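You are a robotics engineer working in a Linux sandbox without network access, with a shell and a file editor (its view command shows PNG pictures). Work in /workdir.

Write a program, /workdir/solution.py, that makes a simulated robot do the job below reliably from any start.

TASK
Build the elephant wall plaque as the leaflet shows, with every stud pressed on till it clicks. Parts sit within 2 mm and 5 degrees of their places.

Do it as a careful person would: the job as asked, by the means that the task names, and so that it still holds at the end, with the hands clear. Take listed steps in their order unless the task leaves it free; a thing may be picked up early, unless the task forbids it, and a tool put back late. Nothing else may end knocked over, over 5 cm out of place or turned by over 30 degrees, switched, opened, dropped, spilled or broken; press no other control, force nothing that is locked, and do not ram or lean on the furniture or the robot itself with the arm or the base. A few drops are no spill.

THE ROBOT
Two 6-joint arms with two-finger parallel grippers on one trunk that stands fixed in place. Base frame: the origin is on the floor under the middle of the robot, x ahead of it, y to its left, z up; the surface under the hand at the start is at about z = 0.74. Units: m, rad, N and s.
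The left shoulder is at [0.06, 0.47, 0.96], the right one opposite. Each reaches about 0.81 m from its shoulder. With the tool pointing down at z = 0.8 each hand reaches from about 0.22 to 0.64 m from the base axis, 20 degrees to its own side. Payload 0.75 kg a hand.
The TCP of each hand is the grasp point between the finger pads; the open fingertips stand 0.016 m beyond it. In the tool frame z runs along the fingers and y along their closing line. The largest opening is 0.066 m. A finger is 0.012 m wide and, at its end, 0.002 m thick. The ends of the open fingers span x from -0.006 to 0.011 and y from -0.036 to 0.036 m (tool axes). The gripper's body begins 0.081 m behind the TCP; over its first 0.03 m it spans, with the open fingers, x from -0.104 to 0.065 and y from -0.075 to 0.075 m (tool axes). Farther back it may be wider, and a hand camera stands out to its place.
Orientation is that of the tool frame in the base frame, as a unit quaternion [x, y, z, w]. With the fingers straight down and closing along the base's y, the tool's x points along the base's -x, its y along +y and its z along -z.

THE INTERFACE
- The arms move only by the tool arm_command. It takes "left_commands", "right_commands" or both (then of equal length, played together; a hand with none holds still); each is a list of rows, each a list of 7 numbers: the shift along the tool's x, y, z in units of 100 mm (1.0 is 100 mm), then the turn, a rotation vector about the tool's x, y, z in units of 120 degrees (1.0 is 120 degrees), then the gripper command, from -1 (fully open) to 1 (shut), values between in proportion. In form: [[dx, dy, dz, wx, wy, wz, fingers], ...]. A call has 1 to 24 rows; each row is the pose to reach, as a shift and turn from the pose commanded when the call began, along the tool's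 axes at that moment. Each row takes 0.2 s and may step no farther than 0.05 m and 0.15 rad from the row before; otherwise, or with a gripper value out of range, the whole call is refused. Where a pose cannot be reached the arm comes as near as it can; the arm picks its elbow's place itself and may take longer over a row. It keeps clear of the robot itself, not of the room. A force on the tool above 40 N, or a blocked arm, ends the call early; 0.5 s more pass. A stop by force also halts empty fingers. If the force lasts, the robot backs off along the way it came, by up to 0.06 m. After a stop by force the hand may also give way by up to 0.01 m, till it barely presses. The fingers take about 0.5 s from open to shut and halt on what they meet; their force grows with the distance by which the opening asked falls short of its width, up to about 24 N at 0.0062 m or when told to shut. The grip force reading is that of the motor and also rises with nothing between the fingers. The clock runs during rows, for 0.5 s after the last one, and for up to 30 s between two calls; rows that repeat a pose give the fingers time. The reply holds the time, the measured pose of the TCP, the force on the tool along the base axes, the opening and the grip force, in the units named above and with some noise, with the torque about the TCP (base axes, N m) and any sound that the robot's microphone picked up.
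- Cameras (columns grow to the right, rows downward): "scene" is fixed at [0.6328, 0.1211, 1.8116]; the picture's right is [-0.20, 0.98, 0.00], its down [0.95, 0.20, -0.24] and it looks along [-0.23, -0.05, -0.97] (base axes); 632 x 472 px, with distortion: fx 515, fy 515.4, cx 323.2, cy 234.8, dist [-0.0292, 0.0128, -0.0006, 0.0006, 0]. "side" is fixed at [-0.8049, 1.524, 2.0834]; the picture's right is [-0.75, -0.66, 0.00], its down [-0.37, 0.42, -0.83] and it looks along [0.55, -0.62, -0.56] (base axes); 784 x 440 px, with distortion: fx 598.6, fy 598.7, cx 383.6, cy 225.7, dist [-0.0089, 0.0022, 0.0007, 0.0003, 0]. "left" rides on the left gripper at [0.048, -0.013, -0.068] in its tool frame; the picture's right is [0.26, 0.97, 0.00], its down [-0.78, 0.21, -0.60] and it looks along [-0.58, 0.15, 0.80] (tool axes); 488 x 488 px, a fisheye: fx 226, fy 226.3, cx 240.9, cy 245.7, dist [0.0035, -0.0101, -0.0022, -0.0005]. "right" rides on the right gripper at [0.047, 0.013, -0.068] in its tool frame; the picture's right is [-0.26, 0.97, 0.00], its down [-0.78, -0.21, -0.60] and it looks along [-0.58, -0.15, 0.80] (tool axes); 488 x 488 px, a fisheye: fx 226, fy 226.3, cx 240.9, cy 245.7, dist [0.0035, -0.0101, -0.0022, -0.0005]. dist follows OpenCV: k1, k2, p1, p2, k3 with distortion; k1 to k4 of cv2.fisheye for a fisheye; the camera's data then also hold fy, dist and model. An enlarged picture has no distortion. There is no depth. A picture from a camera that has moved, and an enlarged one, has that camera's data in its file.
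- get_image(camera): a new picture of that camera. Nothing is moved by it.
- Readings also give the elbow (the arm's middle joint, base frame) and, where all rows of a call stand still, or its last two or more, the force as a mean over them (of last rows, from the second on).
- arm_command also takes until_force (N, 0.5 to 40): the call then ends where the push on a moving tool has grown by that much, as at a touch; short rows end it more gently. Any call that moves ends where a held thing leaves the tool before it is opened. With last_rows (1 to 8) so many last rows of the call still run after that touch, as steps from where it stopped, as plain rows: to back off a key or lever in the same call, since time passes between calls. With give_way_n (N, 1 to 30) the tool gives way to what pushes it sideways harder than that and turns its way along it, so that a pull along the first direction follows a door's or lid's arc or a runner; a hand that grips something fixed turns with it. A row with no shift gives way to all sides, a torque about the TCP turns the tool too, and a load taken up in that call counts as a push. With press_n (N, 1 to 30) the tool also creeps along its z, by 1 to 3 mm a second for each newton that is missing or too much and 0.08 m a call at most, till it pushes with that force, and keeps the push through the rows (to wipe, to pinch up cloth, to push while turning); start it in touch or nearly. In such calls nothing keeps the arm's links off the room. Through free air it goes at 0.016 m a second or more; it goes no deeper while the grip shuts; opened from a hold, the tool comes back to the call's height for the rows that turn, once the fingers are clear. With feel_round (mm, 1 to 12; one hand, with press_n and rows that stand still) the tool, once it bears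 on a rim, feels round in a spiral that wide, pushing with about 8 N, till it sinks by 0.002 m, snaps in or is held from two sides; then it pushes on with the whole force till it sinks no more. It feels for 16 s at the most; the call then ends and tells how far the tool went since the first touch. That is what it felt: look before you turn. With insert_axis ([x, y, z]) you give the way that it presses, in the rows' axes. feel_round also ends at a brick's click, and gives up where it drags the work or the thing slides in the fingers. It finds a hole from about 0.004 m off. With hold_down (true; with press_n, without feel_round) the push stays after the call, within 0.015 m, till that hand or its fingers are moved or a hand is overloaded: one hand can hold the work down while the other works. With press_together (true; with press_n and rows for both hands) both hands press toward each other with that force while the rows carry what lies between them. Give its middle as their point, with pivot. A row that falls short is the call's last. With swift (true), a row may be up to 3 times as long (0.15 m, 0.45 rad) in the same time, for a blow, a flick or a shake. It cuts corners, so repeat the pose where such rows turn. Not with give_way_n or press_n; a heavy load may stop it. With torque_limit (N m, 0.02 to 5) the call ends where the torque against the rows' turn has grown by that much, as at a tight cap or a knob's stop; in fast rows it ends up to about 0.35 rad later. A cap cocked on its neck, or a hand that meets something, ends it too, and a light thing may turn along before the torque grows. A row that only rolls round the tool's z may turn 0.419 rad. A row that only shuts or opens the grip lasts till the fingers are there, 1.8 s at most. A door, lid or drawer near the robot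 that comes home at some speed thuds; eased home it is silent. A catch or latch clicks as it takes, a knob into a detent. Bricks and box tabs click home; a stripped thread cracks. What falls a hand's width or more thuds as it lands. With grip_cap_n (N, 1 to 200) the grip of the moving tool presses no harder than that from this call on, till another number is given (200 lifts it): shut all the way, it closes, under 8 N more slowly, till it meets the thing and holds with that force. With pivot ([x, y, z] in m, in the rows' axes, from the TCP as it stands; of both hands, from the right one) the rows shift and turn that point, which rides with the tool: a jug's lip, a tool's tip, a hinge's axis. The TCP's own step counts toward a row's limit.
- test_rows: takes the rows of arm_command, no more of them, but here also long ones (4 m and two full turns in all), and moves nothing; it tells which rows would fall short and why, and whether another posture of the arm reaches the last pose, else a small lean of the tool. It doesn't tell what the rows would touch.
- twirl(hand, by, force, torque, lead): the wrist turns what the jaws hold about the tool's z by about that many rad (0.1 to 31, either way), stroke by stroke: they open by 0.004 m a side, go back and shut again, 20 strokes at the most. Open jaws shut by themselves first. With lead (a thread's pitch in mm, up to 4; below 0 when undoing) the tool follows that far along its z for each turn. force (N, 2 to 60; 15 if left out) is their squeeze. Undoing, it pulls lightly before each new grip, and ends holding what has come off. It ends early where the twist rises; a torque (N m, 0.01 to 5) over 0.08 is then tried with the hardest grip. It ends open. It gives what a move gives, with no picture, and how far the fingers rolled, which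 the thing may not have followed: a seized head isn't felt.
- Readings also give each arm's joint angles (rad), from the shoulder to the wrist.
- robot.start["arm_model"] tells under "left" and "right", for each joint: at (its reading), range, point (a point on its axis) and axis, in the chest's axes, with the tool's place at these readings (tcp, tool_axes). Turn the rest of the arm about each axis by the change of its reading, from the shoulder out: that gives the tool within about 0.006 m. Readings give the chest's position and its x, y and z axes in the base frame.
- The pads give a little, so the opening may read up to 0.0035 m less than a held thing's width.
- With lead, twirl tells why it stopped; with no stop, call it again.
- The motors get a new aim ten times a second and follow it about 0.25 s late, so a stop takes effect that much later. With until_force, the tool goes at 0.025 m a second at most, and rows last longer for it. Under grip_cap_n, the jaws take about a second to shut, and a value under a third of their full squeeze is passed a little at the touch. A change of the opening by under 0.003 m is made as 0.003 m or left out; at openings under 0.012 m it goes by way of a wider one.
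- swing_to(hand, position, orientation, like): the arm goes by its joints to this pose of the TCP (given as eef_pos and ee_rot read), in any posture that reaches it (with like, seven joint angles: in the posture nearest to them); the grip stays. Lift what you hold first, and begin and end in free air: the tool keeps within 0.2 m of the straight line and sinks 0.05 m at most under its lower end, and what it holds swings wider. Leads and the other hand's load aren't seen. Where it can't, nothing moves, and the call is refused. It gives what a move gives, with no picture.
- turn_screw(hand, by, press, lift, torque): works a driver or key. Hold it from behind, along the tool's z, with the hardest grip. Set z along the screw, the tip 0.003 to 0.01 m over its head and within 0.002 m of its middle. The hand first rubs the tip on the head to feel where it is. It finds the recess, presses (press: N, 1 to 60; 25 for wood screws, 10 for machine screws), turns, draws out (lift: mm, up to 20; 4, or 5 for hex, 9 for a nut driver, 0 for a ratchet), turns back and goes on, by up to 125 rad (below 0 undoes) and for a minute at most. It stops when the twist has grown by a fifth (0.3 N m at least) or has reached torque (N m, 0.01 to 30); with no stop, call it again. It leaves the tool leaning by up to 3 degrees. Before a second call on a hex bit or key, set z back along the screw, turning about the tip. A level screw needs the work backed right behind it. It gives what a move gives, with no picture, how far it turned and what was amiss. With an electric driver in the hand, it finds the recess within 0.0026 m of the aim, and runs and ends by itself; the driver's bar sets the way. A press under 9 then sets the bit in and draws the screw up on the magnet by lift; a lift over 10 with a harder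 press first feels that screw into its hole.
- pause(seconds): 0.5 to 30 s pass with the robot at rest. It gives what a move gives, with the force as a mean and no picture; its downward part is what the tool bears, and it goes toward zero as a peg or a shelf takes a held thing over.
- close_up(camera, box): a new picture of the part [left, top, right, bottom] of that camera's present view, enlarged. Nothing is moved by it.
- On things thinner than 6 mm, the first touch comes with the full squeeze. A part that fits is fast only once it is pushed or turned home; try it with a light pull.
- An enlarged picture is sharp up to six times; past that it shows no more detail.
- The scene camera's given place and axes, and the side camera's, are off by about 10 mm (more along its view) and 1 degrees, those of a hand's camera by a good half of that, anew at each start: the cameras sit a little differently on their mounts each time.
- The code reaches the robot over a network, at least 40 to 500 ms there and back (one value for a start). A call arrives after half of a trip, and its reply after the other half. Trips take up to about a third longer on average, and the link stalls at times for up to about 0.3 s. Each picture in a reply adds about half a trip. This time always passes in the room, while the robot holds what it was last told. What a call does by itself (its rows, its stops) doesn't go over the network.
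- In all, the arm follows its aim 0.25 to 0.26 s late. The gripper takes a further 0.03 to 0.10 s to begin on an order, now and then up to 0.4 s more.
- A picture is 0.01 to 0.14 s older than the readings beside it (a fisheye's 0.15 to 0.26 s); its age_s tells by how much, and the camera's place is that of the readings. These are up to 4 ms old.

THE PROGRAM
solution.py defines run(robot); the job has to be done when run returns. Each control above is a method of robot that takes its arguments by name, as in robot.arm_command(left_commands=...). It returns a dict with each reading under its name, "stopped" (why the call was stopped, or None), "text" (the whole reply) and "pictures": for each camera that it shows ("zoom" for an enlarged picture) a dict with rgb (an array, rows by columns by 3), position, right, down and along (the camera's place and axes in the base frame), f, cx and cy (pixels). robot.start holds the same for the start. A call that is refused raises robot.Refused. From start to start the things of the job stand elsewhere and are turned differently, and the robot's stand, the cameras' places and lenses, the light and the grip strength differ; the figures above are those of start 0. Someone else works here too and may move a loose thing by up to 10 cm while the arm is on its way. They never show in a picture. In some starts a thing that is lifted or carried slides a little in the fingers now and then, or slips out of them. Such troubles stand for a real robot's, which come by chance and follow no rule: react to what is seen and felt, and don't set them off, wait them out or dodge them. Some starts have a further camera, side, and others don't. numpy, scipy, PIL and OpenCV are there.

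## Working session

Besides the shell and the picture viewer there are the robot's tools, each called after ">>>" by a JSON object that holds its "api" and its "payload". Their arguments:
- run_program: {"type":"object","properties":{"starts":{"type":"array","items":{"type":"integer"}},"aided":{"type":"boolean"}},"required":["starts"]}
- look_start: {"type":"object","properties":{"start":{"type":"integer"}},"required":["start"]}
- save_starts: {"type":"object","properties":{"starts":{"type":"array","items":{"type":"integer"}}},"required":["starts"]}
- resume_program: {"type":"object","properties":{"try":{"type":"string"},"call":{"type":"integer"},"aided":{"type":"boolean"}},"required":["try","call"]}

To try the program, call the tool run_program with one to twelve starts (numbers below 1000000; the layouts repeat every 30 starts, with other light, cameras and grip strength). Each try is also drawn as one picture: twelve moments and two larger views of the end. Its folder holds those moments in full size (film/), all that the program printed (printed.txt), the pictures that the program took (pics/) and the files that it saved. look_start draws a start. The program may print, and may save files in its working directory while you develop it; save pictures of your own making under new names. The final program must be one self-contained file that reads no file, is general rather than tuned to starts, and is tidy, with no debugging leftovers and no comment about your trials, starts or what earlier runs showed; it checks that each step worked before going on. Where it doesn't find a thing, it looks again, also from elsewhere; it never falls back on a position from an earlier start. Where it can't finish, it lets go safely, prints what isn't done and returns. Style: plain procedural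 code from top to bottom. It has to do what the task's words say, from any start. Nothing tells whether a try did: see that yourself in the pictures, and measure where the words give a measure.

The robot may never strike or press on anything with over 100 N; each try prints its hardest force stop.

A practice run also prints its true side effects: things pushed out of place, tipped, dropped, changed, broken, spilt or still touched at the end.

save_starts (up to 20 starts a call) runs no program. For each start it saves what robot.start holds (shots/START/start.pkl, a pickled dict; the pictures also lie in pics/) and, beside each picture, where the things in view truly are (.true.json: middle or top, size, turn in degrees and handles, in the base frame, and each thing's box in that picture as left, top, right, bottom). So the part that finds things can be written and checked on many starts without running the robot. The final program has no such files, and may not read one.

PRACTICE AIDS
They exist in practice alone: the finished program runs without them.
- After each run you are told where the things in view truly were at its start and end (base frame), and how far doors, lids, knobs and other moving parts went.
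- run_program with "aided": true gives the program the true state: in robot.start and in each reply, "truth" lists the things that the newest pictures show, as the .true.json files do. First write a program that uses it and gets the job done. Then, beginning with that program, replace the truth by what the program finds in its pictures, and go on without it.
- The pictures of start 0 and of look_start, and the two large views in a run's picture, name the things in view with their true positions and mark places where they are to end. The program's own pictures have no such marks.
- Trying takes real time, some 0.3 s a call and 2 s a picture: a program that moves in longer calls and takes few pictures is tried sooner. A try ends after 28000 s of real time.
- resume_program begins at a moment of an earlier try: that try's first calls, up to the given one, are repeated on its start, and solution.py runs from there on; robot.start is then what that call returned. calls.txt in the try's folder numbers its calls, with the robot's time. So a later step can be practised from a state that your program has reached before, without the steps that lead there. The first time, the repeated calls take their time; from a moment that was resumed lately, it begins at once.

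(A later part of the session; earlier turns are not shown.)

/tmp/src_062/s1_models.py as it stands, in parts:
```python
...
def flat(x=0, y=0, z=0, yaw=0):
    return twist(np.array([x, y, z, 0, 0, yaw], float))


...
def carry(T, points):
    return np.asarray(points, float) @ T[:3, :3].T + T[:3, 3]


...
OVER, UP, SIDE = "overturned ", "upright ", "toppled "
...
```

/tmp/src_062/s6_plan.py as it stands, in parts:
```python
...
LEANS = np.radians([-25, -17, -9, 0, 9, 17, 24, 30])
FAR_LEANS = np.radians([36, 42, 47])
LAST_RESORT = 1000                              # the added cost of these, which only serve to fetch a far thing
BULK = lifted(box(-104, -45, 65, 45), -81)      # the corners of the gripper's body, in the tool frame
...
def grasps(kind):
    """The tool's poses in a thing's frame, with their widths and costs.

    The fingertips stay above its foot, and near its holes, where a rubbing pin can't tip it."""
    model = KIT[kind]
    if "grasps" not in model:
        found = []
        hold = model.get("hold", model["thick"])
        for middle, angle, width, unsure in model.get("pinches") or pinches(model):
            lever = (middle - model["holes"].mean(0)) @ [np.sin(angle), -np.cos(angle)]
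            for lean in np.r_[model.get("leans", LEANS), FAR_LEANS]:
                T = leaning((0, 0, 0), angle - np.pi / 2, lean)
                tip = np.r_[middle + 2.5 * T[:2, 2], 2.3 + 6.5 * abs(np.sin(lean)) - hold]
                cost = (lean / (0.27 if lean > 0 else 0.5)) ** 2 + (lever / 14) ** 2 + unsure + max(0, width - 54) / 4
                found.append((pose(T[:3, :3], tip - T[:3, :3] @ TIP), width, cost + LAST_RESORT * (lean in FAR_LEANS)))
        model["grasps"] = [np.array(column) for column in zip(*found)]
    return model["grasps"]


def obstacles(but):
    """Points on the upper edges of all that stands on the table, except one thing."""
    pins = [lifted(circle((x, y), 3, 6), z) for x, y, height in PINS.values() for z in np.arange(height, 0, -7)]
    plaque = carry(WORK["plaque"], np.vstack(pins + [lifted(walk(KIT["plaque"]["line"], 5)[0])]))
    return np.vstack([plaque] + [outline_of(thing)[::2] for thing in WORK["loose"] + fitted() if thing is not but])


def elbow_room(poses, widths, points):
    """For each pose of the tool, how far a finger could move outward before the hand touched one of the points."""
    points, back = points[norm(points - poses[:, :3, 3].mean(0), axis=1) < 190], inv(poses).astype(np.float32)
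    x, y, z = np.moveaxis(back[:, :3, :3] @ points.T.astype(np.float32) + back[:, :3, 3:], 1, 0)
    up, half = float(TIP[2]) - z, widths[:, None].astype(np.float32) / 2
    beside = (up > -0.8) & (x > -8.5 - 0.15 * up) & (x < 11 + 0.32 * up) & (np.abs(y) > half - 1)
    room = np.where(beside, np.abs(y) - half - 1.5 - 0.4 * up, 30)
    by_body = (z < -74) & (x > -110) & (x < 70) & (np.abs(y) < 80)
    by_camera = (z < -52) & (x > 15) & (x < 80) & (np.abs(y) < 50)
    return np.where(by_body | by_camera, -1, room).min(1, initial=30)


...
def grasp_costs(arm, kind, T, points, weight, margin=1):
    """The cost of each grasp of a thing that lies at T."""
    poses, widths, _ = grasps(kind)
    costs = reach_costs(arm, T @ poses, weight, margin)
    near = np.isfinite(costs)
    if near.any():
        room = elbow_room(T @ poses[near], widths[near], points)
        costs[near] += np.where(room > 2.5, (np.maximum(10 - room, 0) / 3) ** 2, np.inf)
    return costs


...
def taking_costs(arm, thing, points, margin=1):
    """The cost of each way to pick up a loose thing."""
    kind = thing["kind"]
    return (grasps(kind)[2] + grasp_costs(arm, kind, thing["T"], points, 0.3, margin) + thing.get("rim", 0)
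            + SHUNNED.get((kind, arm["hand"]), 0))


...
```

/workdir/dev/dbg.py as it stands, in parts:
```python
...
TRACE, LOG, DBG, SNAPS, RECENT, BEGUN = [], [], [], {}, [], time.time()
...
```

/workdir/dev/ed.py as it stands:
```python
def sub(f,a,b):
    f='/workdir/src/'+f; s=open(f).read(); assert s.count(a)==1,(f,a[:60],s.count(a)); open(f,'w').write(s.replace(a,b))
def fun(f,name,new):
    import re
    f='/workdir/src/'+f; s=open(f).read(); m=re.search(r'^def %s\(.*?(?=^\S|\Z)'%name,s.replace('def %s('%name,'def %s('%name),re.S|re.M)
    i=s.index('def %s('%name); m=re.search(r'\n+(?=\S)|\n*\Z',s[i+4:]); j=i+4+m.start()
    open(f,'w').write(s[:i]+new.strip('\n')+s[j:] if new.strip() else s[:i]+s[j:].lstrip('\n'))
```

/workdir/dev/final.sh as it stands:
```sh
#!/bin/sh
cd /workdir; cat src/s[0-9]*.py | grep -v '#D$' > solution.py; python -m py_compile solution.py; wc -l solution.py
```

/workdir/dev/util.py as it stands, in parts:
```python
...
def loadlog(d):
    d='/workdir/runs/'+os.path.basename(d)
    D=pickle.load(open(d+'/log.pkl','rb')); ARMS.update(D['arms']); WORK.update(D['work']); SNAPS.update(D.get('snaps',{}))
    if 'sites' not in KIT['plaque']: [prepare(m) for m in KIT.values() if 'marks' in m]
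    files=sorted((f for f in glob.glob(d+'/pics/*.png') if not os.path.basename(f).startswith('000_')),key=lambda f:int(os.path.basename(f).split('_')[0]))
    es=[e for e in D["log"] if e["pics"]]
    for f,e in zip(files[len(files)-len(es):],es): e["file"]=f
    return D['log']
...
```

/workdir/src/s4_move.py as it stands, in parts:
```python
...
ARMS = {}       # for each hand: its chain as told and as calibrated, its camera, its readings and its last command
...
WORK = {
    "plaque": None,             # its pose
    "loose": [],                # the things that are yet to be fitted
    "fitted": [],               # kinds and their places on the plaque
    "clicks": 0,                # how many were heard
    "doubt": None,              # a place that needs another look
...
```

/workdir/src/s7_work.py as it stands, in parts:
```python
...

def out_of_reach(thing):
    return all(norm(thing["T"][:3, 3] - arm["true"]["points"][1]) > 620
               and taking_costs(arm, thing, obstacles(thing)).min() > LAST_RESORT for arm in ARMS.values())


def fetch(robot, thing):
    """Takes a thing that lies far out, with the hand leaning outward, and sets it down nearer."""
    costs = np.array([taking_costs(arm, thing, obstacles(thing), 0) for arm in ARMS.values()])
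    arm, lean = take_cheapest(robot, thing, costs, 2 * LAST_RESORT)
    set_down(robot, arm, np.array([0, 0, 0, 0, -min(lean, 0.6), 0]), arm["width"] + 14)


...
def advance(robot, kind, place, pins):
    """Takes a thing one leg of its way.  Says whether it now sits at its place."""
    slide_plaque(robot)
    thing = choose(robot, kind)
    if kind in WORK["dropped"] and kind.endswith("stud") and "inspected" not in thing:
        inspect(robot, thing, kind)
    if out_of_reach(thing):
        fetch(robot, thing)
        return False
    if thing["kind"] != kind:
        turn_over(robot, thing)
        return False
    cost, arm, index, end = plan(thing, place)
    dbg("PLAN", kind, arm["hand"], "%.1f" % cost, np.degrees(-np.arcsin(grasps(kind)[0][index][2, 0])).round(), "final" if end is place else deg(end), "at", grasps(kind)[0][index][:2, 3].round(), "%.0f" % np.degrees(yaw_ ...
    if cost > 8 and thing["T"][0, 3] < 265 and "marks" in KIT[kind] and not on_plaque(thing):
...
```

View /tmp/a.png

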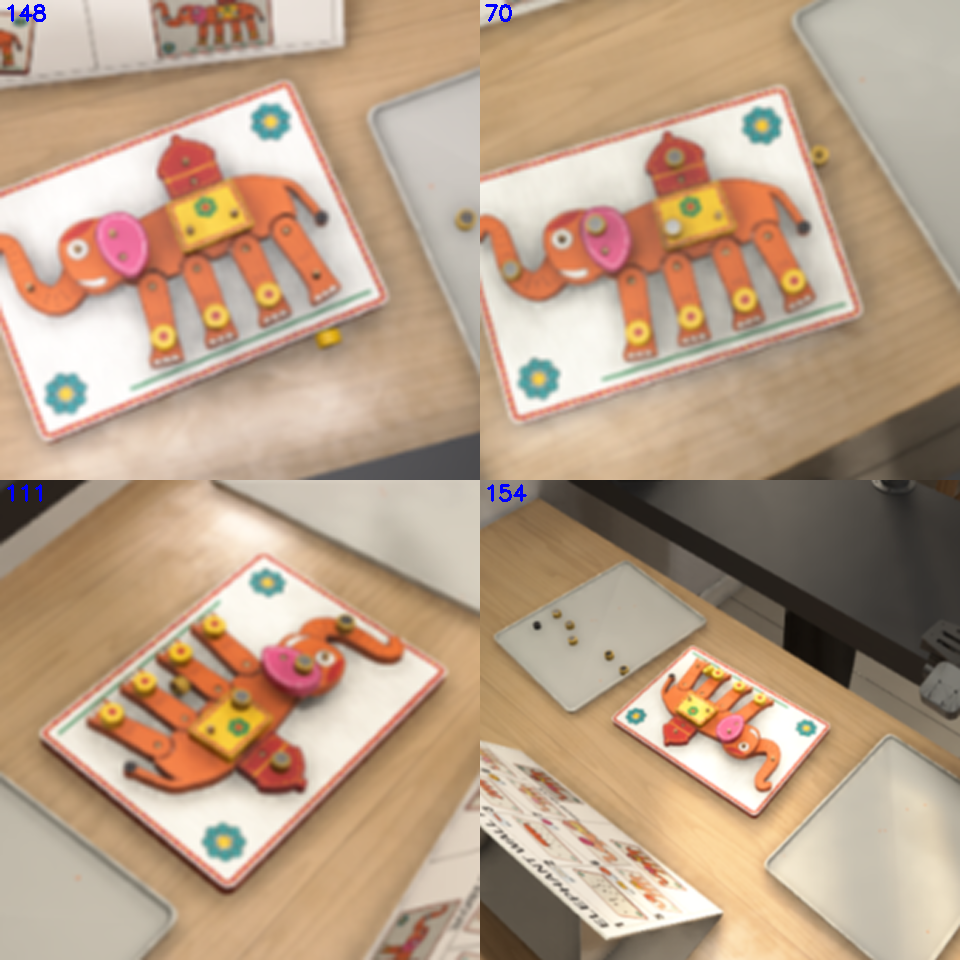

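```bash
cd /workdir && grep -n '"leans"' src/*.py | cut -c1-220; cp -r src /tmp/src_065; cd dev && cat > e_.py <<'EOF'
from ed import *
sub('s6_plan.py','''LAST_RESORT = 1000                              # the added cost of these, which only serve to fetch a far thing''',
'''LAST_RESORT = 1000                              # the added cost of a lean that only serves to fetch a thing''')
sub('s6_plan.py','''        hold = model.get("hold", model["thick"])
''','''        hold, usual = model.get("hold", model["thick"]), list(model.get("leans", LEANS))
''')
sub('s6_plan.py','''in np.r_[model.get("leans", LEANS), FAR_LEANS]:''','''in usual + [lean for lean in np.r_[LEANS, FAR_LEANS] if lean not in usual]:''')
sub('s6_plan.py','''LAST_RESORT * (lean in FAR_LEANS)''','''LAST_RESORT * (lean not in usual)''')
sub('s6_plan.py','''def elbow_room(poses, widths, points):''','''def elbow_room(poses, widths, points, margin=1):''')
sub('s6_plan.py','''    beside = (up > -0.8) & (x > -8.5 - 0.15 * up) & (x < 11 + 0.32 * up) & (np.abs(y) > half - 1)
''','''    beside = ((up > -0.8) & (x > -4.5 - 4 * margin - 0.15 * up) & (x < 8 + 3 * margin + 0.32 * up)
              & (np.abs(y) > half - 1))
''')
sub('s6_plan.py','''        room = elbow_room(T @ poses[near], widths[near], points)
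        costs[near] += np.where(room > 2.5, (np.maximum(10 - room, 0) / 3) ** 2, np.inf)''','''        room = elbow_room(T @ poses[near], widths[near], points, margin)
        costs[near] += np.where(room > 2.5 * margin, (np.maximum(10 - room, 0) / 3) ** 2, np.inf)''')
fun('s7_work.py','out_of_reach','''
def stranded(thing, fallen):
    """Whether a thing lies so far out, or has fallen into so tight a spot, that only a last resort can take it."""
    def least(margin):
        return min(taking_costs(arm, thing, obstacles(thing), margin).min() for arm in ARMS.values())

    far = all(norm(thing["T"][:3, 3] - arm["true"]["points"][1]) > 620 for arm in ARMS.values())
    return (far or fallen) and least(1) > LAST_RESORT and least(0) < 2 * LAST_RESORT
''')
sub('s7_work.py','''    """Takes a thing that lies far out, with the hand leaning outward, and sets it down nearer."""''','''    """Takes a stranded thing as best it can and sets it down in the open."""''')
sub('s7_work.py','''    if out_of_reach(thing):''','''    if stranded(thing, kind in WORK["dropped"]):''')
EOF
python e_.py; cat mkr.sh; cat > x_.py <<'EOF'
from util import *
for run,kind,T in (('065_start70',OVER+'mirror stud',flat(440.3,-133.6,737.9)),('065_start111',SIDE+'mirror stud',flat(389.9,-31.1,766.5,np.radians(81.8))),
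   ('065_start148',SIDE+'yellow stud',flat(282,-85.2,763.3,np.radians(4.5))),('065_start148',SIDE+'yellow stud',flat(285.6,-89.6,768.9,np.radians(-83.3)))):
    SNAPS.clear(); L=loadlog(run); WORK['loose']=[]; th={'kind':kind,'T':T}
    print(run,sorted(SNAPS)[-2:],carry(inv(WORK['plaque']),T[:3,3]),stranded(th,True))
    for arm in ARMS.values():
        for m in (1,0):
            c=taking_costs(arm,th,obstacles(th),m); k=c.argmin(); print('  ',arm['hand'],m,'%.1f'%c.min(),np.isfinite(c).sum(),np.degrees(-np.arcsin(grasps(kind)[0][k][2,0])).round(),end=';')
    print()
EOF
python x_.py; grep -E 'INSPECT|TAKE' ../runs/065_start148/dbg.txt | cut -c1-100 | tail -12
```

```text
src/s1_models.py:154:            "normals": lifted(np.vstack([outward] * 2 + [bore] * len(holes))), "leans": np.radians([-35])}
src/s1_models.py:163:            "outward": lifted(outward), "sites": rims[0], "normals": lifted(outward), "leans": [0], "hold": 14,
src/s1_models.py:203:            "leans": np.radians([-35, -22, 24, 36]), "hold": 2 * radius + 1,
src/s6_plan.py:45:            for lean in np.r_[model.get("leans", LEANS), FAR_LEANS]:
#!/bin/sh
# mkr.sh exp.py run call : experiment resumed from a snapshot
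cd /workdir; cat src/s[0-9]*.py dev/dbg.py > solution.py
python - <<F >> solution.py
import pickle,base64
print("SNAP = %r" % base64.b64encode(pickle.load(open("runs/$2/log.pkl","rb"))["snaps"][$3]).decode())
F
cat dev/$1 >> solution.py; python -m py_compile solution.py
065_start70 [1308, 1361] [155.44  36.14  -1.71] True
   left 1 inf 0 -35.0;   left 0 inf 0 -35.0;   right 1 inf 0 -35.0;   right 0 7.5 12 36.0;
065_start111 [1177, 1233] [ 32.92 -47.18  16.42] True
   left 1 inf 0 -35.0;   left 0 inf 0 -35.0;   right 1 inf 0 -35.0;   right 0 1000.4 4 -17.0;
065_start148 [988, 1088] [  90.83 -111.69    9.2 ] True
   left 1 inf 0 -35.0;   left 0 9.5 5 24.0;   right 1 inf 0 -35.0;   right 0 8.4 5 24.0;
065_start148 [988, 1088] [  95.7  -108.73   14.79] False
   left 1 1.8 7 -22.0;   left 0 1.8 8 -22.0;   right 1 1.1 14 -22.0;   right 0 0.6 17 -22.0;
[1418] INSPECT overturned yellow stud -> toppled yellow stud [281.8 -85.3 763.2   0.   -0.1   4.6] [
[1418] TAKE toppled yellow stud left inf [281.8 -85.3 763.2   0.   -0.1   4.6] [-0.57  0.   -0.82] -
[1453] INSPECT toppled yellow stud -> toppled yellow stud [174.2 323.4 769.5   0.    0.1   5.8] [0.2
[1485] INSPECT toppled yellow stud -> toppled yellow stud [174.3 319.5 767.   -0.   -0.    5.9] [0.2
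[1561] INSPECT overturned yellow stud -> toppled yellow stud [281.4 -85.1 763.    0.   -0.2   4.7] [
[1561] TAKE toppled yellow stud left inf [281.4 -85.1 763.    0.   -0.2   4.7] [-0.57  0.   -0.82] -
[1675] INSPECT toppled yellow stud -> toppled yellow stud [321.6 -91.6 785.6   0.    0.   19. ] [0.2
[1823] INSPECT overturned yellow stud -> toppled yellow stud [281.8 -85.3 763.2   0.1  -0.2   4.8] [
[1823] TAKE toppled yellow stud left inf [281.8 -85.3 763.2   0.1  -0.2   4.8] [-0.57  0.   -0.82] -
[1899] INSPECT overturned yellow stud -> toppled yellow stud [282.  -85.2 763.3   0.   -0.1   4.5] [
[1899] TAKE toppled yellow stud left inf [282.  -85.2 763.3   0.   -0.1   4.5] [-0.57  0.   -0.82] -
[1979] INSPECT toppled yellow stud -> toppled yellow stud [285.6 -89.6 768.9  -0.    0.  -83.3] [0.2
```

```bash
cd /workdir && sh dev/final.sh && awk 'length>120' solution.py | wc -l && grep -n "#D\|dbg\|truth\|SNAP" solution.py | head; wc -l solution.py; python -c "import ast;ast.parse(open('solution.py').read())"; diff /tmp/final_064.py solution.py
```

```text
2120 solution.py
0
2120 solution.py
1180c1180,1181
<             found.append({"kind": form, "T": fit["T"], "merit": merit * (painted > 0.6) * (fit["share"] > 0.55)})
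---
>             sure = fit["share"] > 0.55 and painted > min(0.6, 1.3 - fit["share"])
>             found.append({"kind": form, "T": fit["T"], "merit": merit * sure})
1330c1331
< LAST_RESORT = 1000                              # the added cost of these, which only serve to fetch a far thing
---
> LAST_RESORT = 1000                              # the added cost of a lean that only serves to fetch a thing
1365c1366
<         hold = model.get("hold", model["thick"])
---
>         hold, usual = model.get("hold", model["thick"]), list(model.get("leans", LEANS))
1368c1369
<             for lean in np.r_[model.get("leans", LEANS), FAR_LEANS]:
---
>             for lean in usual + [lean for lean in np.r_[LEANS, FAR_LEANS] if lean not in usual]:
1372c1373
<                 found.append((pose(T[:3, :3], tip - T[:3, :3] @ TIP), width, cost + LAST_RESORT * (lean in FAR_LEANS)))
---
>                 found.append((pose(T[:3, :3], tip - T[:3, :3] @ TIP), width, cost + LAST_RESORT * (lean not in usual)))
1384c1385
< def elbow_room(poses, widths, points):
---
> def elbow_room(poses, widths, points, margin=1):
1389c1390,1391
<     beside = (up > -0.8) & (x > -8.5 - 0.15 * up) & (x < 11 + 0.32 * up) & (np.abs(y) > half - 1)
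---
>     beside = ((up > -0.8) & (x > -4.5 - 4 * margin - 0.15 * up) & (x < 8 + 3 * margin + 0.32 * up)
>               & (np.abs(y) > half - 1))
1425,1426c1427,1428
<         room = elbow_room(T @ poses[near], widths[near], points)
<         costs[near] += np.where(room > 2.5, (np.maximum(10 - room, 0) / 3) ** 2, np.inf)
---
>         room = elbow_room(T @ poses[near], widths[near], points, margin)
>         costs[near] += np.where(room > 2.5 * margin, (np.maximum(10 - room, 0) / 3) ** 2, np.inf)
1748,1750c1750,1756
< def out_of_reach(thing):
<     return all(norm(thing["T"][:3, 3] - arm["true"]["points"][1]) > 620
<                and taking_costs(arm, thing, obstacles(thing)).min() > LAST_RESORT for arm in ARMS.values())
---
> def stranded(thing, fallen):
>     """Whether a thing lies so far out, or has fallen into so tight a spot, that only a last resort can take it."""
>     def least(margin):
>         return min(taking_costs(arm, thing, obstacles(thing), margin).min() for arm in ARMS.values())
> 
>     far = all(norm(thing["T"][:3, 3] - arm["true"]["points"][1]) > 620 for arm in ARMS.values())
>     return (far or fallen) and least(1) > LAST_RESORT and least(0) < 2 * LAST_RESORT
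1754c1760
<     """Takes a thing that lies far out, with the hand leaning outward, and sets it down nearer."""
---
>     """Takes a stranded thing as best it can and sets it down in the open."""
1969c1975
<     if out_of_reach(thing):
---
>     if stranded(thing, kind in WORK["dropped"]):
```

```bash
cd /workdir && cp solution.py /tmp/final_066.py && md5sum solution.py
```

```text
162e5f452245bd503e3095715ba773b6  solution.py
```

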